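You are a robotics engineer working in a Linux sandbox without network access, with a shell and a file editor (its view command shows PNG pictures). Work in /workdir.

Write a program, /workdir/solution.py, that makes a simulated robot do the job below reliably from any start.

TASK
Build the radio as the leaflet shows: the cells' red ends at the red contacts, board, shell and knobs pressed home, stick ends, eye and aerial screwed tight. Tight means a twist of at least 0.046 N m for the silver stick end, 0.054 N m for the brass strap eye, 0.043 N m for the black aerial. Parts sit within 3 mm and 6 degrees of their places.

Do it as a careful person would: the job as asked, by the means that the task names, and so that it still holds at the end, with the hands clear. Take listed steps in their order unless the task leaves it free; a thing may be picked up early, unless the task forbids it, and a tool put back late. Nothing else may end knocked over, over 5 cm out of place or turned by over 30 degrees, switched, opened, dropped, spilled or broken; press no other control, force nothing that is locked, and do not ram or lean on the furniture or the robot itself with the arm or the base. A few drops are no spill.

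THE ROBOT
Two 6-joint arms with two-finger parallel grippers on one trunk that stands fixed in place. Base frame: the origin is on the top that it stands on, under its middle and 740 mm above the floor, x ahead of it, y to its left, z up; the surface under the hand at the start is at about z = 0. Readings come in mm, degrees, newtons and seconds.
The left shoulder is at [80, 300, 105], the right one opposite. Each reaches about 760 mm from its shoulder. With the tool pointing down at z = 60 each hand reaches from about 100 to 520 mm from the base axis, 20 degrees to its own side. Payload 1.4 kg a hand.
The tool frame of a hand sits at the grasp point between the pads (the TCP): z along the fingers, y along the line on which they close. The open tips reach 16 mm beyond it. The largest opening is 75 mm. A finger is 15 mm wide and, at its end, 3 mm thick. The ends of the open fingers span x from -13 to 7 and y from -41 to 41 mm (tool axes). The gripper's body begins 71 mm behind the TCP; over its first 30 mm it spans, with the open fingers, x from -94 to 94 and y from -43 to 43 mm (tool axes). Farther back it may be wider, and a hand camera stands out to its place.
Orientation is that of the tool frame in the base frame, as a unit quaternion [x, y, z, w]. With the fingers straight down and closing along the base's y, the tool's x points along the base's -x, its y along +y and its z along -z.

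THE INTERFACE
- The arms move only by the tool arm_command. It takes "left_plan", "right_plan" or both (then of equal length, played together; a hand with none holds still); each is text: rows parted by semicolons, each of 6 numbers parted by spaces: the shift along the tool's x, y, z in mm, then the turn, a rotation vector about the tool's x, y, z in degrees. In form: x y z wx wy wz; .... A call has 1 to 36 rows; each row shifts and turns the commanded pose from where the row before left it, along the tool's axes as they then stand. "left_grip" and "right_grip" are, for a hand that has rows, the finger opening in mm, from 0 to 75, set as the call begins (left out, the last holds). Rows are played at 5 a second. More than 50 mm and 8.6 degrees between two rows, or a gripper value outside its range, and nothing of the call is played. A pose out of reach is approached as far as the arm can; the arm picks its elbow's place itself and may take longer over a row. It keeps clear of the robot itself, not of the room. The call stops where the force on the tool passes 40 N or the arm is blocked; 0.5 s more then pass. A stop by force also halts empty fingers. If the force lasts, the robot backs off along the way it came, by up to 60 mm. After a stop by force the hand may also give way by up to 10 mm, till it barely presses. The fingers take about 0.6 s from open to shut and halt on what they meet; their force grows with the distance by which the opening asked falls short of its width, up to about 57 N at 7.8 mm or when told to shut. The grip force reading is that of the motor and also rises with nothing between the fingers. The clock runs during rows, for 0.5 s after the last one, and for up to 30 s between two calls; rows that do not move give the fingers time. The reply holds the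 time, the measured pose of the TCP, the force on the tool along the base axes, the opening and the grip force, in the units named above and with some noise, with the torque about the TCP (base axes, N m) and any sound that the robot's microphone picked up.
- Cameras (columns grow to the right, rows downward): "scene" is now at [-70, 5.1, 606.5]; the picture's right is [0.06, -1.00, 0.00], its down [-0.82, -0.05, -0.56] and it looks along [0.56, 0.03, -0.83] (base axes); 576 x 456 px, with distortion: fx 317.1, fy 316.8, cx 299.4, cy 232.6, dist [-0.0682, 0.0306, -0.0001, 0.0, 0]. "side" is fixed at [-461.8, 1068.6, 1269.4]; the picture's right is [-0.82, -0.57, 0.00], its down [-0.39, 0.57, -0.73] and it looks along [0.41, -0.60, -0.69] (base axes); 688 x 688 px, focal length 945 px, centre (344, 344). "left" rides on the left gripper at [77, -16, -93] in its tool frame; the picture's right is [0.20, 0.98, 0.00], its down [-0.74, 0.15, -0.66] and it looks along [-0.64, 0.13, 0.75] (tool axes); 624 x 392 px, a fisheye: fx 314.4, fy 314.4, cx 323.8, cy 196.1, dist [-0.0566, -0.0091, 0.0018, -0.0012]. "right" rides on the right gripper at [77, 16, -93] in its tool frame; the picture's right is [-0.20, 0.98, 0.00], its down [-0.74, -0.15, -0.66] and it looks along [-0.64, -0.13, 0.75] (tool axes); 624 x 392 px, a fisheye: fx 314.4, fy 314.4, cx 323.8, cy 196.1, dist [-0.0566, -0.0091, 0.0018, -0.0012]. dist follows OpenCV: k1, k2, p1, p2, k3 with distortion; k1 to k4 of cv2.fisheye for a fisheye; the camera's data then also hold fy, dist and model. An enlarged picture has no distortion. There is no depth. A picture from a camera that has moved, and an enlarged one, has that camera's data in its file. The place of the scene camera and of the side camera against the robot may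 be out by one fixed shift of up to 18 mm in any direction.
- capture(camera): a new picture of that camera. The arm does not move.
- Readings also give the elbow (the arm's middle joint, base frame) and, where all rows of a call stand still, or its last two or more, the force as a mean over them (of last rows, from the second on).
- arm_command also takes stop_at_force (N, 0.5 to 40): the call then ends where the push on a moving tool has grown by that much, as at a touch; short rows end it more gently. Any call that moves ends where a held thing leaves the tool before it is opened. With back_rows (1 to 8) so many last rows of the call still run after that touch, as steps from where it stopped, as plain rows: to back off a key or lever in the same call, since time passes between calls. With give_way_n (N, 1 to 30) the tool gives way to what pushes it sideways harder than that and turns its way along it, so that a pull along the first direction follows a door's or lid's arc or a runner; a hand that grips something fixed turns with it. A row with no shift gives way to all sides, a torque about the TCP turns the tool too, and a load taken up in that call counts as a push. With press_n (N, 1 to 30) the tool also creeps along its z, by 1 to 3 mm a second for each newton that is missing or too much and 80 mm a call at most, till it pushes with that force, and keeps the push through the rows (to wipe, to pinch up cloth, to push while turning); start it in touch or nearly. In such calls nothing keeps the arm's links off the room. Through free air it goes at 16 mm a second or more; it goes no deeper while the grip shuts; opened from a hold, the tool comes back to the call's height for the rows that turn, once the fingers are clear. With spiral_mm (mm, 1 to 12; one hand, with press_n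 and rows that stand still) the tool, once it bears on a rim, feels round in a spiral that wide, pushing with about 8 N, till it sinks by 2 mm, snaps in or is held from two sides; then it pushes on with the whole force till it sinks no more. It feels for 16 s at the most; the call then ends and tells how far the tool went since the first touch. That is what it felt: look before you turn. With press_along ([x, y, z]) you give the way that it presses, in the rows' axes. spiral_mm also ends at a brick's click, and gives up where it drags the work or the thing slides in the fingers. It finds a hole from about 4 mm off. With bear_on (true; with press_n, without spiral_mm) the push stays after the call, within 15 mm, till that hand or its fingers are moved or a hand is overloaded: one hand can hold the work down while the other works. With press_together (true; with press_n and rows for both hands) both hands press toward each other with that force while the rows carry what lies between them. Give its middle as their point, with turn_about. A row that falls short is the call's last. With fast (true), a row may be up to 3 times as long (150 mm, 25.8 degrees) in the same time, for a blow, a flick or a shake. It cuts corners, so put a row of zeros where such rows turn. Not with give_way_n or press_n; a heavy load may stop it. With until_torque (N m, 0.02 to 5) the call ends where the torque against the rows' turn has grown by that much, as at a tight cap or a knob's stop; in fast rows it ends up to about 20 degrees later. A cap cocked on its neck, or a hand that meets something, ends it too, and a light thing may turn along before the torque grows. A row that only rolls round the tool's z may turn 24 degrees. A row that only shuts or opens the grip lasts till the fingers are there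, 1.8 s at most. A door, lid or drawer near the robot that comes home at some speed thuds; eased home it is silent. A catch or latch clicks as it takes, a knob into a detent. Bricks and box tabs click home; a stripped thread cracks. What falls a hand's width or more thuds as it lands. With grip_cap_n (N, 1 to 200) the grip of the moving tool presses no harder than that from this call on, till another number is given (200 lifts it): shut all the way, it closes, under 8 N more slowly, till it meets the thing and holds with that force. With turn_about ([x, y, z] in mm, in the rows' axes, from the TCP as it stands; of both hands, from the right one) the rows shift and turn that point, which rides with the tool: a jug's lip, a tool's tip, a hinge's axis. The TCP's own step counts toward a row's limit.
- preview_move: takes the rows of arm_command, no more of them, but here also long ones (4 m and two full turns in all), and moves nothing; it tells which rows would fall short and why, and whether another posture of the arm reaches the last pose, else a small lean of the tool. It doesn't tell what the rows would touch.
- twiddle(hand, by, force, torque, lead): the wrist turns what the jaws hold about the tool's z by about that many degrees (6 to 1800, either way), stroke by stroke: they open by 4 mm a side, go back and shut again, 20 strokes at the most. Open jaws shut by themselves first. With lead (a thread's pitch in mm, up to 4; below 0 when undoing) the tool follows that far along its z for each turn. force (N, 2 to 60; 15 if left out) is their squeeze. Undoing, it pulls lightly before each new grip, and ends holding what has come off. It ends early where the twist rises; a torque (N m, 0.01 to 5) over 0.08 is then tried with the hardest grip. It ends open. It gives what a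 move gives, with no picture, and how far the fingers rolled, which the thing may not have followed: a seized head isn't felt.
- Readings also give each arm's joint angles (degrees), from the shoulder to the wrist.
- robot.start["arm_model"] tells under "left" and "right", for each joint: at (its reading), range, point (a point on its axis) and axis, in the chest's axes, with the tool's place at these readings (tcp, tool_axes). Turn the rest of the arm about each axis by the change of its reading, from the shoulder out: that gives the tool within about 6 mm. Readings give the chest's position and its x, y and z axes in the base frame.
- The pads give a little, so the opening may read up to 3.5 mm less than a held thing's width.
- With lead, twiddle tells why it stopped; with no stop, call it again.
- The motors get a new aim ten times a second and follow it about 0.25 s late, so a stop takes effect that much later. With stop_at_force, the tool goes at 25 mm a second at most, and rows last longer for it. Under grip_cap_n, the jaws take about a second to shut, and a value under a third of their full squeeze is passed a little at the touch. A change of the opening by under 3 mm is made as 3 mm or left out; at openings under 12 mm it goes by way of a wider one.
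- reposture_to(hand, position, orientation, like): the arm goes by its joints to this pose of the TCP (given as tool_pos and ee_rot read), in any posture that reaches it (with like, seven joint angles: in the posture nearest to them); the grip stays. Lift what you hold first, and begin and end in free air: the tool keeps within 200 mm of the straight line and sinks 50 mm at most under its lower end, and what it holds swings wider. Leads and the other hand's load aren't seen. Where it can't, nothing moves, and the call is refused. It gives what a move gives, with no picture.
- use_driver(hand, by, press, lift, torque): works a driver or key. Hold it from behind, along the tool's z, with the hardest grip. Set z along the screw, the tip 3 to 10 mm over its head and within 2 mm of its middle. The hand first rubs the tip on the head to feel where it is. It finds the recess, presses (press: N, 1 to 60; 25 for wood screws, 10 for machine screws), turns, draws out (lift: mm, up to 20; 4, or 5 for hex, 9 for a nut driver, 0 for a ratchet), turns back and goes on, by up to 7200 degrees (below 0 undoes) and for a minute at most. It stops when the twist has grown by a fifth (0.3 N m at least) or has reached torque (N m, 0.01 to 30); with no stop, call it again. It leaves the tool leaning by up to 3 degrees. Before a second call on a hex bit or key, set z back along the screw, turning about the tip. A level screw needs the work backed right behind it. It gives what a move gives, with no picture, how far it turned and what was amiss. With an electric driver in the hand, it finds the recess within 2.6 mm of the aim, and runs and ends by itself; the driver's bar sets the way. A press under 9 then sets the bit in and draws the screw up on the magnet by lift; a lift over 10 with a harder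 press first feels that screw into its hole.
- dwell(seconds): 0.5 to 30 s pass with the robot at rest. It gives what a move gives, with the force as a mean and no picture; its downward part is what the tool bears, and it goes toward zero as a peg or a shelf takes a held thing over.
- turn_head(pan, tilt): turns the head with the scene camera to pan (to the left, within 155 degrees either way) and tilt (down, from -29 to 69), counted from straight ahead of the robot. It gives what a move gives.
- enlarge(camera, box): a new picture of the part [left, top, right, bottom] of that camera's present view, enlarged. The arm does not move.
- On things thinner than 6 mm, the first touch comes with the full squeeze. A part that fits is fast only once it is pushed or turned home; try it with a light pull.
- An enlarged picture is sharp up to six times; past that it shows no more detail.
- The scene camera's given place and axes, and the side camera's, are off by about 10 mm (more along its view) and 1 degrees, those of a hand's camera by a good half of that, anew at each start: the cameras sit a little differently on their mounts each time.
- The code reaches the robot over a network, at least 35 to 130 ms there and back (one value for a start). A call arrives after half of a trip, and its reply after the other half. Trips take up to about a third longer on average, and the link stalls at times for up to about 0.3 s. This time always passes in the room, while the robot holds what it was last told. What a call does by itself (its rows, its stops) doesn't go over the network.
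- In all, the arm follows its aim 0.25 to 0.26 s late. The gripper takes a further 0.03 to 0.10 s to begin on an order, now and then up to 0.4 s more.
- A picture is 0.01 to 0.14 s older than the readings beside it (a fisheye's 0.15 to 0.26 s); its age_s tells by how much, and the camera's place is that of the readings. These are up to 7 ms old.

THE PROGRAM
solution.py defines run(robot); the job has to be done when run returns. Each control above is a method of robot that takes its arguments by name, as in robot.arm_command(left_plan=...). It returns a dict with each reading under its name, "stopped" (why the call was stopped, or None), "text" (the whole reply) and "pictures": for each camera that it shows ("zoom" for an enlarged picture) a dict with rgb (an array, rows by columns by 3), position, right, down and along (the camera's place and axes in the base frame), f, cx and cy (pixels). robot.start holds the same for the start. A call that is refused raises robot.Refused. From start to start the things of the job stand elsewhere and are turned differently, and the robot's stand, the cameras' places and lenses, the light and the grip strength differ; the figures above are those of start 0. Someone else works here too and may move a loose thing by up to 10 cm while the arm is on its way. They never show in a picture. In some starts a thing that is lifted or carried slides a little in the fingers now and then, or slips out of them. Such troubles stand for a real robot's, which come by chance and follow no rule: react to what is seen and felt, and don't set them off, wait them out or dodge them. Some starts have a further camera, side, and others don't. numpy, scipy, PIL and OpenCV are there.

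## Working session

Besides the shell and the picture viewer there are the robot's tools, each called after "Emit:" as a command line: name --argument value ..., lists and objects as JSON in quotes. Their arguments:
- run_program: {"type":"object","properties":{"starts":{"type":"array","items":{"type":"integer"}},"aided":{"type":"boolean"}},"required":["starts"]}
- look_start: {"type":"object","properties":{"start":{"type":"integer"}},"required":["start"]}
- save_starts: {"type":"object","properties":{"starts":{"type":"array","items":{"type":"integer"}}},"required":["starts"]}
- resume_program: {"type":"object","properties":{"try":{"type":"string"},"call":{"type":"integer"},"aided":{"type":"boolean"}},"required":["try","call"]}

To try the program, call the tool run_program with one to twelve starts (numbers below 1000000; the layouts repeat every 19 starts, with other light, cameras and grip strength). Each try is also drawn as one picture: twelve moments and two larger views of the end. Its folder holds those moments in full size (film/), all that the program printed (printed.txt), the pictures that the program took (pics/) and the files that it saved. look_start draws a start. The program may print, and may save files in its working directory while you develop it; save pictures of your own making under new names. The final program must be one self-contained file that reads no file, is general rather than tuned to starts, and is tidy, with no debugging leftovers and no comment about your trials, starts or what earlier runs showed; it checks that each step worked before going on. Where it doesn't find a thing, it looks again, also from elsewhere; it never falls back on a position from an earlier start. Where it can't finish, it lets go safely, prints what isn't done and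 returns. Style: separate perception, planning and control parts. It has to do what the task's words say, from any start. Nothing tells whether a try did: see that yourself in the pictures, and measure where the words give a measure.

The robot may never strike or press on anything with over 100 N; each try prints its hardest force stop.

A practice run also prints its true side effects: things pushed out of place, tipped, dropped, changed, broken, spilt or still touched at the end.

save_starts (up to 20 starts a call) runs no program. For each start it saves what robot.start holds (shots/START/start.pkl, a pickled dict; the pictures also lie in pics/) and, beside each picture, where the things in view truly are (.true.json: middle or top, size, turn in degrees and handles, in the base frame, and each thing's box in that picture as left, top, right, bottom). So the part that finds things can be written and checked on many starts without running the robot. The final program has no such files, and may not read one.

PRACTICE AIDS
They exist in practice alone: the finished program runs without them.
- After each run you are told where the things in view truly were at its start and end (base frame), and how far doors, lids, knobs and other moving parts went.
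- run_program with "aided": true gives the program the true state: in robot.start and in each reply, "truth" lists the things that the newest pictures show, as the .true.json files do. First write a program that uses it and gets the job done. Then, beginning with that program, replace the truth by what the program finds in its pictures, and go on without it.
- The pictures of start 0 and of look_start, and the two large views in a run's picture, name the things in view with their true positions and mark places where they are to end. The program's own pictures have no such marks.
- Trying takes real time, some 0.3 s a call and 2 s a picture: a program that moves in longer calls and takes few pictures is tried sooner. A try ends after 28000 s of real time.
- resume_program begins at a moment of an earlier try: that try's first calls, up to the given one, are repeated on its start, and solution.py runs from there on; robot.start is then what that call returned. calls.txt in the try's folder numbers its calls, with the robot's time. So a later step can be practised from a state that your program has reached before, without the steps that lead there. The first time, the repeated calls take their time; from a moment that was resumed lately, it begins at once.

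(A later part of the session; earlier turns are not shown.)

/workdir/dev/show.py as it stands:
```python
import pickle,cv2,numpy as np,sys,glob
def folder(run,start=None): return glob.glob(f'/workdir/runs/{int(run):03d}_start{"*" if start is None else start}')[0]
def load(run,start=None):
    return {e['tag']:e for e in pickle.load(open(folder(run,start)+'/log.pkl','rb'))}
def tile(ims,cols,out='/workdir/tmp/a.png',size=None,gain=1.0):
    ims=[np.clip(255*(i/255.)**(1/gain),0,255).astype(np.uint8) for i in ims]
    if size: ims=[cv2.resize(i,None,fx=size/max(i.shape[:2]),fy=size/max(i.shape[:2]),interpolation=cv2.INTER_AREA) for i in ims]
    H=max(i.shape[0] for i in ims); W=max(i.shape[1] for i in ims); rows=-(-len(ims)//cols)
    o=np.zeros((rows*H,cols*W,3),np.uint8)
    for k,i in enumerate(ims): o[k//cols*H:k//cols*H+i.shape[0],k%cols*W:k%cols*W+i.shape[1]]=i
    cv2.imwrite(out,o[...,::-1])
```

```bash
cd /workdir; sed -n 1,50p src/c_parts.py; sed -n '/^def stand_shape/,$p' src/c_parts.py
```

```text
# ======================================================================
# Shapes: the kit and the hand
#
# The radio's frame lies on the mat under the middle of the back shell,
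# x to the right and y away from the robot. A part's frame lies in the
# middle of its underside, z up as it is built in.
# ======================================================================

O = (0, 0)
MAT_TOP = 8.0
MAT_CENTRE, MAT_SIZE = (0, 40), (840, 300)
THREAD_LENGTH, THREAD_TURN = 2.6, 1080.0


def jig_shape():
    """The fixed marks of the mat: lettering, the strips round the back shell, pegs, corners and cradles."""
    jig = Shape(3.0).block((4, 150), (72, 12), -1, 0)
    for side in (-1, 1):
        jig.box((side * 93.9, 0), (6, 60), 0, 4.8).box((0, side * 81.8), (70, 6), 0, 4.8)
    for peg in [(-135, 45), (150, 140), (310, 65), (360, 65)]:
        jig.block(peg, (3.5, 3.5), 0, 7)
    for corner in itertools.product((-0.5, 0.5), repeat=2):
        jig.block(MAT_CENTRE + np.multiply(corner, np.subtract(MAT_SIZE, 6)), (6, 6), -MAT_TOP, 0)
    for cradle in itertools.product((126, 174), (-74, -56, -24, -6)):
        jig.block(cradle, (6, 4), 0, 4)
    return jig


def leaflet_shape(width):
    """The sheet with its panels, leaning back from the middle of its foot; its stand as a stair of blocks."""
    sheet, stand = Shape(3.0).rectangle([0, 148.5, 0], (420, 297)), Shape(3.0)
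    for y in (8, 94, 181, 267):
        sheet.line((-202, y, 0), (202, y, 0))
    for x, low in [(-202, 8), (-121, 8), (-40, 94), (40, 8), (121, 94), (202, 8)]:
        sheet.line((x, low, 0), (x, 267, 0))
    for k in range(12):
        stand.block((0, 85 + 6.5 * k), (width, 176 - 13 * k), 0, 12 + 21.5 * (k + 1))
    return Shape(3.0).add(sheet, pose(11 * Z, rot_x(59))), stand


def stand_shape():
    """What the robot itself has standing on the table, in the base frame."""
    stand = Shape().lathe(O, [(0, 52), (48, 52)]).solid(np.vstack([48 * Z + 38 * circle(8), (-70, 0, 400) + 25 * circle(8)]))
    for side in (-1, 1):
        stand.block((60, side * 300), (72, 202), 0, 8).lathe((60, side * 300), [(0, 45), (150, 45)])
    return stand


def stand_shape():
    """What the robot itself has standing on the table, in the base frame."""
    stand = Shape().lathe(O, [(0, 52), (48, 52)]).solid(np.vstack([48 * Z + 38 * circle(8), (-70, 0, 400) + 25 * circle(8)]))
    for side in (-1, 1):
        stand.block((60, side * 300), (72, 202), 0, 8).lathe((60, side * 300), [(0, 45), (150, 45)])
    return stand


def back_shape():
    back = Shape(1.5).block(O, (175, 151), 0, 4)
    back.paint('shell', [(x, y, 4) for x in (-65, -45, 45, 65) for y in (-36, -8, 16)])
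    back.rectangle([0, 0, 12], (180, 156), 7.3).rectangle([0, 0, 12], (173.9, 149.9), 4.3)
    back.rectangle([0, 0, 0], (180, 156), 7.3)

    def pocket(xy, size):
        inner, wall = np.add(size, 0.87), 2.3
        for height, outline in [(4, inner), (10.8, inner), (4, inner + 2 * wall), (12, inner + 2 * wall)]:
            back.rectangle(np.r_[xy, height], outline)
        for k in range(4):
            a, b = inner / 2 if k % 2 == 0 else inner[::-1] / 2
            section = [(0, 0), (0, 10.8), (wall - 0.3, 12), (wall, 12), (wall, 0)]
            corners = np.array([(a + out, end * (b + wall), z) for out, z in section for end in (-1, 1)])
            back.solid(corners @ rot_z(90 * k).T + np.r_[xy, 0])

    for side in (-1, 1):
        back.block((side * 88.5, 0), (3, 146), 0, 12).block((0, side * 76.5), (170, 3), 0, 12)
        for y in (38, -30):
            back.block((-side * 85.5, side * y), (2.4, 16), 0, 18)
        back.block((side * 27, 73.5), (12, 2.4), 0, 18)
        pocket((side * 54, 4), (42, 42))
        pocket((side * 73, 56), (16, 20))
        back.lathe((side * 44, 55), [(4, 6.95), (30, 6.95), (30, 4), (38.3, 4), (38.3, 3), (45.8, 3), (47, 2.27)],
                   (0, 1, 3, 6))
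        back.lathe((side * 17, 25), [(9, 1.6), (14, 1.6), (15, 0.9)], (2,))
        back.box((side * 42, -60), (48, 8), 4, 5.5)
        for end in (-1, 1):
            back.box((side * 42 + end * 34.33, -60), (2.1, 9.8), 4, 17.8)
            for y in (-70.75, -49.25):
                back.box((side * 42 + end * 22, y), (5.8, 2.3), 4, 15.3)
    pocket((0, 55), (44, 26))
    pocket((0, -33), (54, 20))
    back.block((0, -73.5), (9, 2.4), 0, 18).box((0, 14), (39.9, 29.9), 4, 8.9)
    return back.lathe((0, -11), [(4, 4), (36, 4), (36, 2.5), (43.5, 2.5), (45, 1.5)], (1, 4))


def board_shape():
    board = Shape().rectangle([0, 0, 3], (42, 32), 2.2).rectangle([0, 0, 0], (42, 32), 2.2).block(O, (41.4, 31.4), 0, 3)
    board.box((0, -2.5), (23.8, 16.8), 3, 14, 'silver').rectangle([0, 11, 4], (22.3, 4.1))
    board.paint('black', [(x, 11, 4) for x in (-9, -5.5, -2, 2, 5.5, 9)])
    for side in (-1, 1):
        board.arc([side * 17, 11, 3], 1.95)
        for y in (-12, -8, -4, 0):
            board.rectangle([side * 17, y, 3], (4.2, 2.2)).paint('brass', (side * 17, y, 3))
        board.paint('green', [(side * x, y, 3) for x, y in [(17, 5), (14, 6), (13, 14), (4, 14.5), (4, -14), (10, -14)]])
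    return board.paint('green', [(x, y, 0) for x in (-12, 0, 12) for y in (-10, 0, 10)], -Z)


def cell_shape():
    cell = Shape(1.2).lathe(O, [(-32.5, 8.4), (-31.9, 9.05), (22, 9.05)], (0, 2), 'yellow')
    cell.lathe(O, [(22, 9.05), (30.9, 9.05), (31.5, 8.4)], (2,), 'red')
    return cell.lathe(O, [(31.5, 3.2), (32.5, 3.2)], (1,))


def module_shape():
    module = Shape().box(O, (43.7, 25.7), 0.15, 24.9, 'purple')
    return module.lathe(O, [(24.9, 4.25), (34.9, 4.25), (34.9, 3), (41.5, 3), (43, 2)], (0, 1, 4))


def display_shape():
    display = Shape().box(O, (53.7, 19.7), 0.15, 27.6, 'black', top=False).rectangle([0, 0, 28.3], (44.1, 15.1))
    for x, y, length, width in [(-11.9, 0, 15.1, 9.1), (9.3, 3, 20.4, 3.2), (5.8, -2.9, 13.3, 3.2)]:
        display.rectangle([x, y, 28.3], (length, width))
    display.paint('black', [(x, y, 28.3) for x in (-17, -12, -7) for y in (-2.5, 0, 2.5)])
    return display.paint('screen', [(x, y, 28.3) for x in (14.5, 17, 19.5) for y in (-5, -2.5, 0)])


def gimbal_shape(colour):
    gimbal = Shape().box(O, (41.7, 41.7), 0.15, 25, colour)
    gimbal.lathe(O, [(25, 14), (29, 12.8), (32.3, 10.3), (35, 6.8), (36.2, 3.5)], (0,), 'black')
    return gimbal.lathe(O, [(36.2, 3.5), (37.4, 3.5), (37.4, 2.05), (45.4, 2.05), (47, 1.05)], (1, 4))


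def switch_shape():
    switch = Shape().box(O, (15.7, 19.7), 0.15, 25.1, 'orange')
    return switch.lathe(O, [(25.1, 3.4), (33, 3.4), (33, 1.6), (45.6, 2.35), (48.1, 1.55)], (0, 1, 4))


def front_shape():
    front = Shape(1.5).rectangle([0, 0, 25], (180, 156), 7.4).rectangle([0, 0, 0], (180, 156), 7.4)
    front.rectangle([0, -33, 25], (45.8, 15.8)).arc([0, 55, 25], 5.8).arc([0, -11, 25], 5.1)
    front.paint('black', [(x, -33, 25) for x in (-15, -5, 5, 15)])
    for side in (-1, 1):
        front.arc([side * 54, 4, 25], 15.95).arc([side * 54, 4, 25], 20.8)
        front.arc([side * 73, 56, 25], 4.8).arc([side * 44, 55, 25], 5.3)
        front.paint('black', [side * 54, 4, 25] + 18.4 * circle(4))
        front.paint('white', [(side * x, y, 25) for x in (28, 80) for y in (-68, -45, -18, 32, 70)])
    rounded = [(i * 82.6, j * 70.6, z) + 7.4 * out for i in (-1, 1) for j in (-1, 1) for z in (0, 25) for out in circle(16)]
    return front.solid(rounded)


def eye_shape():
    eye = Shape(0.8).lathe(O, [(0, 8), (9.9, 8), (11.1, 6.75)], (0, 1, 2), 'brass').arc([0, 0, 0], 2.8)
    return eye.add(Shape(0.8).hoop(np.zeros(3), 6.5, 1.45, 'brass'), pose((0, 0, 17), rot_x(90)))


def knob_shape():
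    knob = Shape(0.8).lathe(O, [(0, 8.5), (14.8, 8.55), (16, 7.3)], (0, 1, 2), 'black').arc([0, 0, 0], 3.3)
    return knob.paint('black', 4 * circle(4) + 16 * Z).paint('black', 6 * circle(4), -Z)


def stick_end_shape():
    end = Shape(0.7).lathe(O, [(0, 6.03), (18.7, 6.05), (20, 4.8)], (0, 1, 2), 'silver')
    return end.arc([0, 0, 0], 2.3).paint('silver', 2.5 * circle(6) + 20 * Z).paint('silver', 4.2 * circle(6), -Z)


def aerial_shape():
    aerial = Shape(1.2).lathe(O, [(0, 7), (11.2, 7)], (0, 1), 'brass')
    return aerial.lathe(O, [(11.2, 6.2), (38.5, 6), (75.7, 4.2), (79, 2.8)], (3,), 'black')


@functools.lru_cache(maxsize=64)
def finger_shape(opening):
    """Both fingers in the tool's frame, as far as the hand's camera sees them."""
    fingers = Shape(1.5)
    for side in (-1, 1):
        def at(x, y, z):
            return x - 0.6, side * (y + opening / 2 + 0.08), z - 1.3
        front = [at(6.5, 0, 16), at(6.75, 0, 0), at(7.3, 2.3, -40)]
        outer = [at(6.5, 2.77, 16), at(6.9, 7.4, -11.3), at(7.3, 18.9, -40)]
        back = [at(-5.4, 0, 16), at(-27.4, 0.6, -10), at(-44.4, 1.7, -30)]
        for chain in (front, outer, back, [outer[0], front[0], back[0]]):
            for a, b in zip(chain, chain[1:]):
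                fingers.line(a, b)
        fingers.solid(front[:2] + outer[:2] + back[:2] + [at(-5.4, 1, 16)])
        fingers.solid(front[1:] + outer[1:] + back[1:] + [at(7.5, 30, -62), at(7.5, 3, -62), at(-80, 3, -62)])
    return fingers


@dataclass(frozen=True)
class Hold:
    """Two opposite faces of a part by which the fingers can take it."""
    centre: tuple   # the point between them, in the part's frame
    closing: tuple  # the direction across them; None for any direction across a round part
    width: float
    depth: float    # how far past the centre the fingertips go, coming from above


@dataclass(eq=False)
class Kind:
    name: str
    shape: Shape
    body: tuple     # the block by which it can be pinched at need: length, width, and the heights of its ends
    symmetry: int   # it looks the same this many times in a turn about its z; 0 if it is round
    rests: list     # the directions of its own frame that can point up when it lies on the table
    holds: list
    seats: list     # its poses in the radio's frame
    fastening: str  # 'set', 'press' or 'screw'
    entry: float    # height above its seat at which it first can touch its guides
    torque: float = 0.0
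    spare: float = 0.0   # it is let go this far above its seat, where the fingers have no room to go on
    skirt: float = 0.0   # it comes down so far around other things before it reaches its guides
    crown: tuple = None  # where the fingertips can press it home

    def __post_init__(self):
        self.corners = self.shape.corners()
        self.middle = (self.corners.min(axis=0) + self.corners.max(axis=0)) / 2
        self.radius = norm(self.corners - self.middle).max()
        self.spins = 0 if self.holds[0].closing is None else self.symmetry  # its symmetry to the fingers
        self.depth_error = 0.6 + 22 / self.radius  # of the distance that its size in a picture tells
        self.stop = THREAD_LENGTH if self.fastening == 'screw' else self.spare  # it slides down to this height


def seats(*places, R=None):
    return [pose(place, R) for place in places]


def box_holds(size, height, depth):
    return [Hold((0, 0, height), tuple(axis), width, depth) for axis, width in zip((X, Y), size)]


JIG, BACK, STAND = jig_shape(), back_shape(), stand_shape()
MAT = Shape(3.0).rectangle(np.r_[MAT_CENTRE, 0], MAT_SIZE).block(MAT_CENTRE, MAT_SIZE, -MAT_TOP, 0).add(JIG)
WALLS = Shape().block((710, 0), (200, 2000), 0, 2000)
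LEAFLET, LEAFLET_STAND = leaflet_shape(430)
LEAFLET_PLACE = pose((0, 222, -MAT_TOP))  # it stands no nearer than this
BOARD = Kind('main board', board_shape(), (42, 32, 0, 3), 1, [Z, -Z], [Hold((0, -2.5, 9), tuple(X), 24, 4.5)],
             seats((0, 14, 9)), 'press', 6, crown=(0, -2.5, 14))
CELL = Kind('cell', cell_shape(), (18, 18, -32.5, 32.5), 0, [X, Z, -Z], [Hold((0, 0, 0), None, 18, 4)],
            seats((-41.8, -60, 14.5), (42.2, -60, 14.5), R=rot_y(90)), 'set', 13, spare=3.5)
MODULE = Kind('radio module', module_shape(), (44, 26, 0, 25), 2, [Z, X, Y], box_holds((44, 26), 17, 5),
              seats((0, 55, 4)), 'set', 8)
DISPLAY = Kind('display', display_shape(), (54, 20, 0, 28), 1, [Z, Y, -Y, -Z, X, -X], box_holds((54, 20), 18, 5),
               seats((0, -33, 4)), 'set', 8)
RED_GIMBAL = Kind('red gimbal', gimbal_shape('red'), (42, 42, 0, 25), 4, [Z, X], box_holds((42, 42), 17, 5),
                  seats((-54, 4, 4)), 'set', 8)
BLUE_GIMBAL = Kind('blue gimbal', gimbal_shape('blue'), (42, 42, 0, 25), 4, [Z, X], box_holds((42, 42), 17, 5),
                   seats((54, 4, 4)), 'set', 8)
SWITCH = Kind('switch', switch_shape(), (16, 20, 0, 25), 2, [Z, X, Y], box_holds((16, 20), 17, 5),
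              seats((-73, 56, 4), (73, 56, 4)), 'set', 8)
FRONT = Kind('front shell', front_shape(), (180, 156, 0, 25), 1, [Z], [Hold((0, -59.25, 21), tuple(Y), 37.5, 3)],
             seats((0, 0, 12)), 'press', 6.5, spare=3, skirt=12, crown=(0, 15, 25))
EYE = Kind('strap eye', eye_shape(), (16, 16, 0, 11), 2, [Z, Y, X, X + Y, X - Y], [Hold((0, 0, 6), None, 16, 3.5)],
           seats((0, -11, 37)), 'screw', 8, 0.054)
KNOB = Kind('knob', knob_shape(), (17, 17, 0, 16), 0, [Z, X, -Z], [Hold((0, 0, 8), None, 17, 4)],
            seats((-44, 55, 38.3), (44, 55, 38.3)), 'press', 8.7, crown=(0, 0, 16))
STICK_END = Kind('stick end', stick_end_shape(), (12, 12, 0, 20), 0, [Z, X, -Z], [Hold((0, 0, 12), None, 12, 6)],
                 seats((-54, 4, 43.3), (54, 4, 43.3)), 'screw', 7.7, 0.046)
AERIAL = Kind('aerial', aerial_shape(), (14, 14, 0, 11), 0, [Z, X], [Hold((0, 0, 7), None, 14, 4)],
              seats((0, 55, 38.9)), 'screw', 8.1, 0.043)
SEARCH_ORDER = [FRONT, RED_GIMBAL, BLUE_GIMBAL, MODULE, CELL, SWITCH, DISPLAY, AERIAL, KNOB, EYE, BOARD, STICK_END]
LEAFLET_ORDER = [BOARD, CELL, MODULE, DISPLAY, RED_GIMBAL, BLUE_GIMBAL, SWITCH, FRONT, EYE, KNOB, STICK_END, AERIAL]
```

```bash
cd /workdir; export PYTHONPATH=$PYTHONPATH:/workdir/dev; python tmp/w1.py runs/023 2>&1 | cut -c1-170 | head -90
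```

```text
== 023_start77
 145 | main boa L2 (0.5,-0.1)>9/11>(-0.4,0.7,1.6 t1)
 177 | cell L8 (0.8,0.3)>-/12>(0.7,0.5,4.2 t0)
 216 | cell L3 (0.7,-0.8)>-/11>(-0.6,0.1,3.4 t0)
 253 | radio mo L6 (0.7,-0.3)>-/12>(-0.7,-0.3,0.3 t1)
 289 | display L12 (-0.7,0.7)>3/11>(-0.6,0.2,9.6 t1) | 6 (1.1,-0.5)>12/12>(-0.0,-0.4,-0.3 t1)
 363 | red gimb L2 (0.2,-0.2)>11/11>(0.1,0.5,0.8 t1)
 383 | blue gim L6 (0.4,0.4)>7/11>(0.2,-0.1,4.6 t0) | 7 (-0.3,2.2)>5/11>(-0.3,2.8,8.2 t1) | 7 (0.2,2.3)>3/12>(-0.3,2.1,8.5 t1) | 12 (0.1,-0.6)>9/11>(0.4,0.2,3.8 t1)
 502 | switch L8 (1.2,0.5)>7/12>(-1.7,1.1,7.8 t1) | 8 (0.7,-0.1)>7/11>(-0.7,0.6,6.9 t1) | 1 (0.8,-0.9)>7/12>(-0.8,-1.3,7.7 t1) | 6 (1.6,0.2)>11/11>(0.3,1.0,0.0 t0)
 595 | switch L2 (0.3,0.0)>3/11>(0.0,0.5,9.5 t0) | 3 (0.1,-0.8)>3/11>(0.4,-0.7,12.6 t0) | 8 (-0.4,-1.5)>-/12>(-1.1,-1.0,2.0 t3) | 5 (0.0,-3.7)>8/11>(-0.6,-2.1,7.1 t1) | 6
 761 | switch L8 (0.2,-0.2)>10/11>(0.1,0.6,1.8 t0)
 811 | front sh L3 (0.4,-0.9)>-/14>(-1.1,0.7,6.8 t0)
 855 | strap ey L6 (0.6,-0.3)>9/9>(0.0,-0.6,1.8 t0)
 953 | knob L5 (0.5,-0.4)>8/13>(-3.0,-0.0,5.3 t1) | 2 (-0.3,-1.5)>11/13>(-1.6,-2.0,-1.8 t1) | 5 (0.2,-0.8)>8/13>(-1.9,0.0,5.6 t1) | 2 (-0.2,-1.2)>11/12>(-1.1,-1.6,-2.0 t1
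1015 | knob L2 (0.6,0.1)>8/13>(0.0,-0.3,7.2 t0) | 8 (0.1,0.4)>-/13>(-0.3,1.4,-0.6 t1)
1079 | stick en L2 (0.4,-0.6)>6/10>(-1.2,-0.5,5.8 t2) | 5 (1.5,-0.5)>10/10>(0.7,0.8,1.1 t0)
1186 | stick en L2 (0.6,-0.2)>9/9>(-0.4,0.4,2.2 t0)
1305 | aerial L6 (0.6,-0.2)>9/11>(0.3,-0.1,5.9 t2) | 7 (1.4,1.2)>8/11>(-0.3,2.0,7.5 t1) | 4 (0.3,0.1)>10/10>(0.1,-0.6,1.1 t1)
== 023_start78
 144 | main boa L3 (0.3,-0.7)>9/10>(-0.6,-0.0,1.0 t1)
 169 | cell L2 (0.8,-0.6)>-/12>(-1.1,1.0,2.6 t1)
 188 | cell L4 (-0.1,-0.7)>-/11>(-1.1,0.8,3.0 t0)
 217 | radio mo L5 (-0.2,-0.0)>3/11>(0.2,-0.6,8.3 t1) | 8 (-1.3,0.1)>4/11>(-1.4,-0.2,8.9 t0) | 15 (-0.2,-0.3)>6/12>(0.0,-1.1,5.0 t1) | 8 (0.1,1.1)>4/12>(0.3,0.6,9.8 t1) |
 362 | display L2 (-0.2,0.9)>-/12>(-0.0,0.0,-0.1 t1)
 383 | red gimb L2 (1.1,-0.0)>9/11>(-0.6,0.4,0.7 t0)
 404 | blue gim L5 (0.4,0.4)>5/12>(0.1,-0.0,6.8 t1) | 3 (1.6,-0.1)>3/12>(0.5,-0.5,6.5 t1) | 4 (1.4,-1.0)>6/12>(0.7,-0.3,6.8 t0) | 4 (0.3,-0.5)>4/11>(-0.4,-0.1,6.5 t1) | 6
 488 | switch L2 (0.9,0.1)>12/12>(-0.8,-0.9,-0.5 t1)
== 023_start80
 135 | main boa L7 (-0.1,0.1)>8/10>(-0.5,0.0,1.1 t1)
 167 | cell L4 (0.4,-0.7)>-/11>(-0.5,0.7,4.4 t0)
 195 | cell L3 (-0.3,0.5)>-/11>(-0.0,-0.5,2.6 t0)
 217 | radio mo L2 (0.2,0.5)>12/13>(0.7,0.2,1.6 t1)
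 238 | display L4 (0.2,-0.2)>-/11>(0.2,-0.3,-0.3 t1)
 280 | red gimb L2 (-0.0,-0.4)>10/12>(0.1,-0.5,1.1 t1)
 300 | blue gim L2 (0.4,0.2)>11/11>(0.5,-0.5,0.1 t0)
 335 | switch L1 (0.7,-0.4)>9/13>(0.3,-0.3,5.9 t1) | 7 (0.2,-2.2)>12/12>(-0.8,-1.6,-0.6 t0)
 377 | switch L12 (0.3,0.0)>10/12>(-1.3,0.4,4.9 t0) | 4 (0.6,2.0)>11/12>(1.4,1.6,-2.8 t1)
 494 | front sh L2 (0.2,-0.9)>-/14>(-0.8,1.3,2.5 t1)
 549 | strap ey L4 (0.4,-0.0)>10/11>(-0.6,-0.0,2.3 t0)
 599 | knob L4 (0.2,-0.2)>8/12>(-1.1,1.9,8.0 t1) | 3 (-0.0,-0.1)>6/12>(-0.0,-0.1,8.0 t1) | 6 (-1.1,-0.8)>9/12>(-1.3,0.0,0.6 t1)
 660 | knob L3 (0.6,-0.3)>7/11>(1.0,-1.0,8.5 t0) | 5 (0.0,-0.1)>10/13>(0.2,1.1,0.3 t1)
 718 | stick en L6 (0.1,-0.3)>9/9>(-0.4,-0.2,1.8 t0)
 805 | stick en L2 (0.3,0.5)>9/10>(0.7,-0.3,2.0 t1)
 901 | aerial L6 (-0.1,-0.8)>10/10>(0.2,-0.4,2.4 t1)
== 023_start84
 131 | main boa L2 (0.8,-0.5)>9/10>(0.0,-0.7,0.7 t1)
 153 | cell L6 (0.7,0.2)>-/12>(0.7,-0.2,2.8 t0)
 183 | cell L5 (-0.1,-0.5)>8/12>(-1.2,1.4,12.2 t1) | 3 (0.8,-0.7)>-/12>(0.2,-1.3,1.9 t0)
 241 | radio mo L7 (0.8,-1.2)>12/12>(0.3,-1.5,-0.1 t1)
 292 | display L6 (1.0,-0.2)>-/11>(0.8,-0.3,-0.2 t0)
 327 | red gimb L7 (0.3,-0.2)>8/12>(-0.3,1.5,6.9 t1)
 428 | red gimb L2 (0.4,-0.5)>12/12>(0.8,0.1,-0.7 t1)
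 448 | blue gim L3 (0.2,0.9)>6/12>(-0.9,0.5,8.2 t1) | 4 (0.2,-0.1)>6/12>(1.6,-1.5,9.0 t1) | 8 (1.1,0.1)>3/12>(0.8,-0.9,10.6 t0) | 5 (-1.0,-0.8)>7/12>(-1.7,-2.5,8.1 t1) | 
 530 | switch L2 (0.9,-0.5)>11/11>(-1.3,0.1,-0.7 t0)
 550 | switch L5 (0.7,0.3)>9/11>(0.5,1.2,6.5 t0) | 6 (0.5,2.0)>10/13>(0.1,2.0,1.6 t1)
 609 | front sh L2 (0.4,-0.5)>-/14>(0.9,1.0,5.3 t1)
== 023_start87
 145 | main boa L5 (0.4,0.6)>7/10>(-1.5,1.9,4.8 t2) | 4 (1.4,0.3)>6/10>(-1.0,0.6,5.3 t1) | 3 (1.7,0.2)>9/10>(0.7,0.4,-0.3 t1)
 197 | cell L5 (0.5,-0.5)>7/11>(-0.9,-0.0,9.3 t1) | 7 (0.9,-2.4)>-/12>(0.6,-1.1,1.4 t0)
 249 | cell L3 (0.6,0.1)>7/10>(-0.7,1.6,9.8 t2) | 5 (0.6,-1.3)>-/11>(-0.5,-1.1,3.1 t0)
 300 | radio mo L2 (0.5,0.1)>-/11>(0.4,-0.2,0.2 t1)
 319 | display L6 (0.5,0.4)>9/12>(-1.5,0.9,6.5 t2) | 4 (1.3,0.0)>11/11>(0.6,-0.2,-1.7 t0)
 367 | red gimb L3 (0.6,-0.4)>11/11>(1.4,0.3,-0.6 t1)
 395 | blue gim L8 (0.2,0.8)>3/12>(-0.7,-0.4,9.4 t0) | 4 (0.3,-1.4)>4/12>(-0.6,-3.1,7.5 t1) | 5 (0.7,0.4)>5/13>(-0.2,-0.4,10.2 t1) | 10 (0.1,-1.2)>5/12>(-0.2,-1.6,7.9 t0)
 597 | blue gim L4 (-0.1,-0.6)>8/12>(-2.0,0.2,7.3 t1) | 3 (0.9,-0.6)>11/11>(0.8,0.1,-0.2 t0)
 635 | switch L2 (0.9,0.2)>7/11>(0.0,-0.4,6.2 t1) | 4 (0.8,-2.0)>12/12>(0.4,-2.7,-1.6 t1)
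== 023_start89
 129 | main boa L3 (0.6,0.2)>9/10>(0.4,0.4,1.0 t1)
 154 | cell L5 (0.9,-1.5)>-/12>(-0.7,0.2,2.7 t0)
 185 | cell L2 (0.7,-0.2)>-/12>(-1.1,0.0,1.2 t0)
 222 | radio mo L8 (0.4,-0.7)>10/12>(-0.9,0.2,0.6 t1)
 256 | display L4 (0.7,-0.3)>-/11>(0.9,-0.0,0.1 t0)
 281 | red gimb L2 (1.0,-0.3)>11/11>(1.1,0.3,0.1 t0)
 304 | blue gim L4 (0.5,0.3)>9/12>(0.5,3.3,7.2 t1) | 4 (0.0,1.0)>11/12>(0.9,0.8,0.6 t0)
 364 | switch L3 (0.5,0.0)>7/12>(-2.2,0.5,7.4 t1) | 8 (0.8,0.1)>6/12>(-0.5,1.3,5.4 t2) | 3 (0.9,0.2)>5/11>(1.2,-0.2,7.4 t1) | 9 (1.2,0.5)>5/11>(1.3,0.6,7.7 t1) | 6 (0.8,-
== 023_start91
 174 | main boa L4 (0.7,-0.6)>9/10>(0.3,0.3,0.6 t1)
 200 | cell L3 (1.1,-0.9)>-/11>(0.6,0.7,3.7 t0)
 222 | cell L2 (0.5,-0.2)>-/10>(0.8,0.5,2.9 t0)
 264 | radio mo L9 (0.1,-0.3)>11/12>(-0.5,0.2,0.9 t1)
 354 | display L3 (0.7,-0.1)>12/12>(-0.3,0.2,0.5 t0)
 377 | red gimb L5 (1.1,-0.7)>12/12>(0.5,0.4,-0.6 t0)
 406 | blue gim L3 (-0.1,0.7)>9/11>(-0.7,-0.7,2.6 t1)
 433 | switch L4 (0.3,0.0)>12/12>(0.4,0.8,-0.4 t0)
 458 | switch L4 (0.5,-0.4)>7/12>(0.0,0.9,6.3 t2) | 8 (1.2,-1.6)>11/12>(-0.1,0.7,0.6 t1)
== 023_start92
 108 | main boa L4 (0.9,-0.9)>11/11>(-1.2,-0.5,1.8 t1)
 139 | cell L5 (0.8,-0.1)>-/12>(0.9,0.6,2.7 t0)
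 169 | cell L3 (0.8,-0.7)>-/11>(0.6,0.2,1.9 t0)
 211 | radio mo L2 (1.1,-0.7)>10/13>(0.8,0.1,1.0 t0)
```

```bash
cd /workdir; sed -n '/^def underside/,/^def find_radio/p' src/f_find.py | head -230; grep -n "^def \|^class " src/f_find.py src/e_fit.py src/a_geometry.py | cut -c1-150
```

```text
def underside(shape, T):
    """Points along the edges and the lowest lines of a shape at pose T."""
    centres, axes, radii = shape.rounds[:, :3], shape.rounds[:, 3:6], shape.rounds[:, 6:7]
    lowest = centres - radii * unit(T[2, :3] - axes * (axes @ T[2, :3])[:, None])
    return apply(T, np.vstack([shape.edges[:, :3], lowest]))


def same_look(kind, A, B, shift=4.0, angle=20.0):
    """Do two poses of a part come to the same, as far as its symmetry lets one tell?"""
    if norm(apply(A, kind.middle) - apply(B, kind.middle)) > shift:
        return False
    return norm(step_between(A, nearest_twin(kind.symmetry, B, A))[3:]) < angle


def nearest_twin(symmetry, T, like):
    """Among the poses that this symmetry makes the same as T, the one that is turned most like the other."""
    D = T[:3, :3].T @ like[:3, :3]
    spin = np.degrees(np.arctan2(D[1, 0] - D[0, 1], D[0, 0] + D[1, 1]))
    if symmetry:
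        spin = round(spin * symmetry / 360) * 360 / symmetry
    return T @ pose(R=rot_z(spin))


@dataclass
class Sighting:
    T: np.ndarray
    score: float  # from 0 to 1, by edges and colours


def end_for_end(kind, T):
    return T @ pose(2 * kind.middle, rot_x(180))


def shows_other_end(picture, kind, T, hiders):
    """Has the end of a part that faces the camera a dark hole where it should be closed, or the other way round?"""
    facing = unit(apply(inverse(T), picture.eye) - kind.middle)[2]
    disc = kind.holds[0].width / 2 * np.vstack([share * circle(12) for share in np.linspace(0.1, 0.65, 6)])
    points = apply(T, disc + 2 * kind.middle * (facing > 0))
    if abs(facing) < 0.3 or hidden(points, picture.eye, hiders).mean() > 0.2:
        return False
    dark, bright = np.percentile(picture.sample(picture.tones, picture.project(points))[:, 1], (15, 85))
    return (bright - dark > 0.45) == (facing > 0)


def judge(picture, kind, fit, hiders=()):
    score = fit.support * (0.3 + 0.7 * colour_agreement(picture, kind.shape, fit.T, hiders))
    if kind is STICK_END and shows_other_end(picture, kind, fit.T, hiders):
        score *= 0.7
    return Sighting(fit.T, score if fit.length > kind.radius else 0.0)


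def along_sight(picture, T, point, expected, tolerances, depth_error=np.inf):
    """Slides a fitted part along the line of sight to one of its points, toward where that point is expected."""
    seen, weights = apply(T, point), np.power(tolerances, -2.0)
    ray = unit(seen - picture.eye)
    return shifted(T, ray * (weights * ray @ (expected - seen)) / (weights @ ray ** 2 + depth_error ** -2))


def fit_resting(picture, kind, T, ground, hiders=()):
    """Fits a part that rests on the ground, a height map: level if it can be, else leaning."""
    shape, reaches = kind.shape, narrowing(0.14 * kind.radius)

    def settled(T):
        points = underside(shape, T)
        return shifted(T, -Z * (points[:, 2] - ground.floor(points)).min())

    fit = fit_shape([picture], shape, T, belief(T, (10, 10, 1), 0.7, 15), [hiders], reaches)
    fit = leaning = fit_shape([picture], shape, fit.T, belief(T, (10, 10, 3), 0.7, 15), [hiders], reaches[-1:], T)
    for tolerance, reach in ((5, reaches), (2, reaches[-2:])):
        expected = settled(leaning.T)
        leaning = fit_shape([picture], shape, leaning.T, belief(expected, (10, 10, tolerance), 10, 15),
                            [hiders], reach, expected)
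    uneven = np.ptp(ground.floor(underside(shape, leaning.T)[:, None] + 4 * circle(4))) > 1
    if leaning.support > fit.support + (0.03 if uneven or kind is EYE else 0.08):
        fit = leaning
    sighting = judge(picture, kind, fit, hiders)
    expected, points = apply(settled(fit.T), kind.middle), underside(shape, settled(fit.T))
    perch = (ground.height(points, 0) - points[:, 2]).max() if ground.floor(expected) > MAT_TOP + 2 else 0
    sighting.T = along_sight(picture, fit.T, kind.middle, expected + perch / 2 * Z, (99, 99, 0.5 + perch / 2), kind.depth_error)
    return sighting


def locate(picture, kind, near, reach, ground, hiders, others, tries=6):
    """Looks for a resting part within reach of a point, however it may lie."""
    floor = ground.floor(near[None])[0]
    matcher = Matcher(picture, kind.shape, near, kind.radius, reach + 0.5 * kind.radius, others)
    matches = []
    for R in resting_turns(kind, np.minimum(ground.floor(near + kind.radius * circle(24)), MAT_TOP) @ circle(24) / 24):
        height = floor - ((kind.corners - kind.middle) @ R[2]).min()
        centre = picture.at_height(picture.project(near), height)
        matches.append(matcher.slide(pose(centre - R @ kind.middle, R), kind.middle, hiders))
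    matches.sort(key=lambda match: -match[0])
    starts = []
    for score, T in matches:
        if len(starts) < tries and score >= 0.8 * matches[0][0] and not any(same_look(kind, T, S) for S in starts):
            starts.append(T)
    sightings = []
    for T in starts:
        centre = apply(T, kind.middle)
        lift = ground.floor(centre[None])[0] - floor
        T = shifted(T, picture.at_height(picture.project(centre), centre[2] + lift) - centre)
        sightings.append(fit_resting(picture, kind, T, ground, hiders))
    if kind is STICK_END:
        sightings.append(fit_resting(picture, kind, end_for_end(kind, best_of(sightings).T), ground, hiders))
    return best_of(sightings)


def share_in_view(picture, shape, T, hiders):
    return len(Outline(picture, shape, T, hiders).points) / max(len(Outline(picture, shape, T).points), 1)


def best_of(sightings):
    return max(sightings, key=lambda sighting: sighting.score)


def find_radio(picture, guess, reach, yaws, tilt):
src/f_find.py:20:def hue_likeness(tones, colour):
src/f_find.py:28:def mat_brightness(tones):
src/f_find.py:35:def likeness(tones, level, colour):
src/f_find.py:42:def structure(tones):
src/f_find.py:48:def silhouettes(picture, things, margin):
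src/f_find.py:58:def colour_patches(picture, kind, known, robot):
src/f_find.py:76:def visible_spots(picture, shape, T, hiders=()):
src/f_find.py:91:def colour_agreement(picture, shape, T, hiders=()):
src/f_find.py:97:class Matcher:
src/f_find.py:144:def narrowing(reach):
src/f_find.py:149:def resting_turns(kind, uphill, step=8.0):
src/f_find.py:159:def standing(kind, R, spot):
src/f_find.py:164:def underside(shape, T):
src/f_find.py:171:def same_look(kind, A, B, shift=4.0, angle=20.0):
src/f_find.py:178:def nearest_twin(symmetry, T, like):
src/f_find.py:188:class Sighting:
src/f_find.py:193:def end_for_end(kind, T):
src/f_find.py:197:def shows_other_end(picture, kind, T, hiders):
src/f_find.py:208:def judge(picture, kind, fit, hiders=()):
src/f_find.py:215:def along_sight(picture, T, point, expected, tolerances, depth_error=np.inf):
src/f_find.py:222:def fit_resting(picture, kind, T, ground, hiders=()):
src/f_find.py:246:def locate(picture, kind, near, reach, ground, hiders, others, tries=6):
src/f_find.py:271:def share_in_view(picture, shape, T, hiders):
src/f_find.py:275:def best_of(sightings):
src/f_find.py:279:def find_radio(picture, guess, reach, yaws, tilt):
src/f_find.py:292:def find_leaflet(picture, guess):
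src/f_find.py:299:def find_fingers(pictures, openings):
src/f_find.py:309:def fit_held(picture, kind, T, tolerances):
src/f_find.py:333:def come_to_rest(kind, T, ground):
src/e_fit.py:11:class Fit:
src/e_fit.py:18:def hidden(points, eye, hiders):
src/e_fit.py:27:class Outline:
src/e_fit.py:86:def belief(T, shift, tilt, spin=None, axes=np.eye(3)):
src/e_fit.py:95:def fit_shape(pictures, shape, T, prior, hiders=None, reaches=(4.0, 2.0, 1.0), expected=None):
src/a_geometry.py:26:class Setback(Exception):
src/a_geometry.py:39:def rot_x(angle):
src/a_geometry.py:44:def rot_y(angle):
src/a_geometry.py:49:def rot_z(angle):
src/a_geometry.py:54:def turn(vector):
src/a_geometry.py:59:def turn_vector(R):
src/a_geometry.py:63:def pose(position=(0, 0, 0), R=None):
src/a_geometry.py:71:def inverse(T):
src/a_geometry.py:75:def apply(T, points):
src/a_geometry.py:79:def shifted(T, shift):
src/a_geometry.py:83:def step_between(A, B):
src/a_geometry.py:89:def stepped(T, step):
src/a_geometry.py:93:def drawn_back(T, distance):
src/a_geometry.py:98:def norm(vectors):
src/a_geometry.py:102:def unit(vectors):
src/a_geometry.py:107:def angle_between(a, b):
src/a_geometry.py:111:def turn_onto(a, b):
src/a_geometry.py:119:def heading(vector):
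```

```bash
cd /workdir; grep -h -E "saw aerial|held aerial" runs/023_*/trace.txt | cut -c1-190 | head -40; sed -n '/^def fit_held/,$p' src/f_find.py; cat dev/truth.py
```

```text
[1259 1956.6]  saw aerial 0.59 [492.5  33.9  14.8] up [ 1.    0.   -0.05] vs truth [1.2 2.5 0.8]
[1261 1961.2]  saw aerial 0.38 [491.4  31.6  15.5] up [ 1.    0.   -0.06] vs truth [0.  0.2 1.5]
[1263 1964.8]  saw aerial 0.41 [491.6  27.9  15.7] up [ 1.    0.   -0.06] vs truth [ 0.2 -3.5  1.7]
[1275 1995.8]  saw aerial 0.44 [484.   45.1  15.8] up [ 1. -0. -0.] vs truth [0.7 3.7 1.8]
[1282 2006.4]  held aerial 0.5 moved [ 4.37 -1.47 -3.58] [ 0.14 -0.67  0.  ] vs truth [1.3 9.  1. ]
[1289 2013.3]  held aerial 0.51 moved [ 1.01 -0.19 -1.5 ] [-0.99  0.84 -0.  ] vs truth [ 1.9 10.   1.3]
[1293 2025.5]  held aerial 0.85 moved [ 0.02 -0.39  0.45] [-0.35  0.2   0.  ] vs truth [ 0.3  5.4 11.2]
[1299 2038.4]  saw aerial 0.68 [296.  463.9  47.9] up [-0.   -0.01  1.  ] vs truth [ 2.   0.3 -0.1]
[1304 2045.5]  held aerial 0.74 moved [-1.28  0.11  0.01] [ 0.53 -0.02  0.  ] vs truth [ 2.1  1.7 -0.2]
[1307 2051.2]   held aerial 0.77 moved [-1.44  0.15 -0.53] [ 2.49 -0.05  0.  ] vs truth [ 0.9  0.7 -0.5]
[1309 2053.7]   held aerial 0.78 moved [-0.12  0.    0.05] [0.21 0.04 0.  ] vs truth [0.5 0.  0.4]
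[1313 2057.3]   held aerial 0.7 moved [-0.26 -0.   -0.09] [0.42 0.14 0.  ] vs truth [0.5 0.1 0.5]
[1317 2060.9]   held aerial 0.75 moved [ 0.18 -0.    0.09] [-0.28 -0.24 -0.  ] vs truth [1.3 0.9 0.2]
[1321 2064.6]   held aerial 0.69 moved [-0.21  0.06 -0.06] [0.37 0.03 0.  ] vs truth [ 1.8  1.2 -0.2]
[1324 2067.2]   held aerial 0.7 moved [-0.16  0.01  0.11] [0.29 0.12 0.  ] vs truth [1.5 1.8 0.7]
[1328 2070.9]   held aerial 0.67 moved [-0.14  0.    0.1 ] [0.25 0.04 0.  ] vs truth [1.2 1.8 0.5]
[1330 2074.0]  held aerial 0.7 moved [-0.09  0.04  0.28] [0.21 0.01 0.  ] vs truth [ 0.8  0.6 -0.2]
[1332 2075.8]   held aerial 0.72 moved [-0.05  0.04 -0.3 ] [ 0.05 -0.16  0.  ] vs truth [1.6 1.3 0.1]
[1334 2077.6]   held aerial 0.75 moved [ 0.02  0.   -0.04] [-0.05  0.03 -0.  ] vs truth [0.6 0.8 0.1]
[1339 2082.3]   held aerial 0.71 moved [-0.02 -0.03  0.1 ] [0.03 0.09 0.  ] vs truth [1.1 0.7 0.1]
[1342 2085.1]   held aerial 0.73 moved [-0.03  0.03  0.01] [ 0.07 -0.1   0.  ] vs truth [ 1.3  1.6 -0.2]
[1344 2086.6]   held aerial 0.72 moved [-0.    0.02  0.02] [ 0.01 -0.03  0.  ] vs truth [1.6 2.  0. ]
[1348 2090.4]   held aerial 0.71 moved [-0.04 -0.03 -0.05] [0.05 0.15 0.  ] vs truth [1.6 1.4 0.4]
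[1351 2093.1]   held aerial 0.74 moved [-0.02  0.   -0.  ] [ 0.04 -0.08  0.  ] vs truth [0.6 0.8 0.1]
[1353 2095.8]  held aerial 0.74 moved [0.01 0.   0.07] [-0.01  0.08 -0.  ] vs truth [ 1.2  1.1 -0.6]
[1356 2098.6]   held aerial 0.72 moved [ 0.02  0.   -0.12] [-0.06 -0.07 -0.  ] vs truth [1.5 2.  0.8]
[1362 2104.6]   held aerial 0.72 moved [-0.02 -0.01  0.09] [0.04 0.05 0.  ] vs truth [0.8 0.4 0.4]
[1365 2107.2]   held aerial 0.7 moved [-0.02  0.    0.03] [ 0.04 -0.    0.  ] vs truth [ 0.7  0.7 -0.5]
[1367 2108.7]   held aerial 0.72 moved [-0.    0.02 -0.  ] [ 0.01 -0.03  0.  ] vs truth [ 0.8  0.9 -0.4]
[1369 2111.7]  held aerial 0.71 moved [-0.12 -0.16  1.63] [0.5  0.11 0.  ] vs truth [ 0.2  0.2 -1.9]
[ 861 1537.8]  saw aerial 0.73 [ 456.  -109.4   47.8] up [ 0.   -0.01  1.  ] vs truth [ 0.6 -1.  -0.2]
[ 867 1546.2]  held aerial 0.73 moved [0.   0.25 0.  ] [ 0.61  0.04 -0.  ] vs truth [ 0.5 -0.4  0.3]
[ 870 1554.0]  held aerial 0.75 moved [-3.11 -0.84  0.12] [ 5.09  1.63 -0.02] vs truth [ 3.1  2.9 -1.1]
[ 872 1560.6]  held aerial 0.79 moved [ 0.1   0.02 -0.03] [-0.12 -0.27  0.  ] vs truth [ 3.5 -2.6  0.2]
[ 878 1569.1]  saw aerial 0.68 [ 345.6 -338.2   48.2] up [ 0.   -0.01  1.  ] vs truth [-0.2 -0.7  0.2]
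[ 884 1578.0]  held aerial 0.78 moved [-1.06  0.02  0.  ] [ 2.6  0.4 -0. ] vs truth [ 0.8 -0.3  0.5]
[ 887 1584.5]  held aerial 0.8 moved [ 2.04  0.14 -0.67] [-3.54 -0.45  0.03] vs truth [-0.4 -1.5  0.3]
[ 894 1606.2]  saw aerial 0.65 [160.2  29.6  39.7] up [-0.01  0.    1.  ] vs truth [ 0.  -0.5 -0.3]
[ 900 1614.2]  held aerial 0.74 moved [ 0.29 -0.19  0.01] [-0.21  0.58 -0.  ] vs truth [ 0.4 -0.3 -0.1]
[ 903 1619.3]   held aerial 0.79 moved [ 0.55  0.07 -0.09] [-0.17  0.91  0.  ] vs truth [ 0.9 -0.3 -0.5]
def fit_held(picture, kind, T, tolerances):
    """Fits a part between the fingers, where it is expected or else where it has slid or swung to.

    The tolerances tell how far the point at which it is held may have moved along the base's axes.
    """
    axes, hiders = picture.tool[:3, :3], [picture.hiders]
    held_at = apply(inverse(T) @ picture.tool, 12 * Z)

    def fitted(start, slide, swing, reaches):
        fit = fit_shape([picture], kind.shape, start, belief(T, (slide, 0.5, slide), (0.5, swing, 0.5), axes=axes),
                        hiders, reaches, T)
        return fit_shape([picture], kind.shape, fit.T, belief(T, slide + 2, (0.5, swing, 0.5), axes=axes),
                         hiders, (1, 0.8), T)

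    firm = fitted(T, 0.8, 0.6, (3, 1.5))
    hinge = picture.tool @ pose(12 * Z)
    starts = [shifted(T, -drop * Z) for drop in (0, 5)]
    starts += [hinge @ pose(R=rot_y(swing)) @ inverse(hinge) @ T for swing in (-12, 12)]
    loose = max((fitted(start, 4, 10, (5, 2.5, 1.5)) for start in starts), key=lambda fit: fit.support)
    sighting = judge(picture, kind, loose if loose.support > firm.support + 0.06 else firm, picture.hiders)
    sighting.T = along_sight(picture, sighting.T, held_at, hinge[:3, 3], tolerances)
    return sighting


def come_to_rest(kind, T, ground):
    """The pose into which a part that is let go at pose T will most likely settle."""
    upward = T[2, :3]
    choices = [Z, -Z, unit(upward * (1, 1, 0))] if not kind.spins else [side * axis for side in (1, -1) for axis in (X, Y, Z)]
    R = turn_onto(T[:3, :3] @ max(choices, key=lambda up: up @ upward), Z) @ T[:3, :3]
    centre = apply(T, kind.middle)
    return standing(kind, R, np.r_[centre[:2], ground.floor(centre)])
def layout_truth(s):
    import json,glob
    T={}
    for f in sorted(glob.glob(f'/workdir/shots/{s}/pics/*.true.json')):
        d=json.load(open(f)); d=d if isinstance(d,list) else d.get('things',d)
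        for t in d: T[(t['name'],tuple(t['centre']))]=t
    return list(T.values())
def truth_pose(K,t):
    yaw,tilt=t['yaw'],t['tilt']
    if K is CELL: R=rot_z(yaw)@rot_y(90)
    else: R=rot_z(yaw)@rot_y(tilt if tilt>30 else 0)
    T=pose(np.array(t['centre'])-R@K.middle,R); low=apply(T,K.corners)[:,2].min()
    return shifted(T,-min(low,0)*Z)
def bench_from_truth(tr):
    a=[t for t in tr if 'aerial' in t['name']][0]['centre']; b=Bench([Arm(s,np.array(Calibration.USUAL_ERRORS)) for s in ('left','right')],pose([a[0]-140,a[1]+150,8.],rot_z(-90)))
    for t in tr:
        K=[k for k in LEAFLET_ORDER if k.name in t['name']][0]; p=[p for p in b.parts if p.kind is K and p.T is None][0]; p.T=truth_pose(K,t)
    return b
def real_bench(L):
    b=bench_from_truth(layout_truth(L)); d=pickle.load(open(f'/workdir/tmp/lay{L}.pkl','rb')); b.leaflet=(LEAFLET_STAND,d['leaflet'])
    for p,T in zip(b.parts,d['parts']): p.T=T
    return b
```

```bash
cd /workdir; export PYTHONPATH=$PYTHONPATH:/workdir/dev; cat dev/lk.py; python dev/lk.py 023_start77 4 400 1259 1261 1263 1275 1282 1289 1293 1299 && echo ok
```

```text
import sys,glob,cv2,numpy as np
sys.path.insert(0,'/workdir/dev')
from show import tile
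run=sys.argv[1]; cols=int(sys.argv[2]); size=int(sys.argv[3]); ims=[]
for a in sys.argv[4:]:
    r=run
    if ':' in a: r,a=a.split(':')
    lo,hi=(a.split('-')*2)[:2]
    for f in sorted(glob.glob(f'/workdir/runs/{r}/look/*.jpg')):
        if int(lo)<=int(f.split('/')[-1][:4])<=int(hi): ims.append(cv2.imread(f)[...,::-1])
tile(ims,cols,size=size); print(len(ims))
8
ok
```

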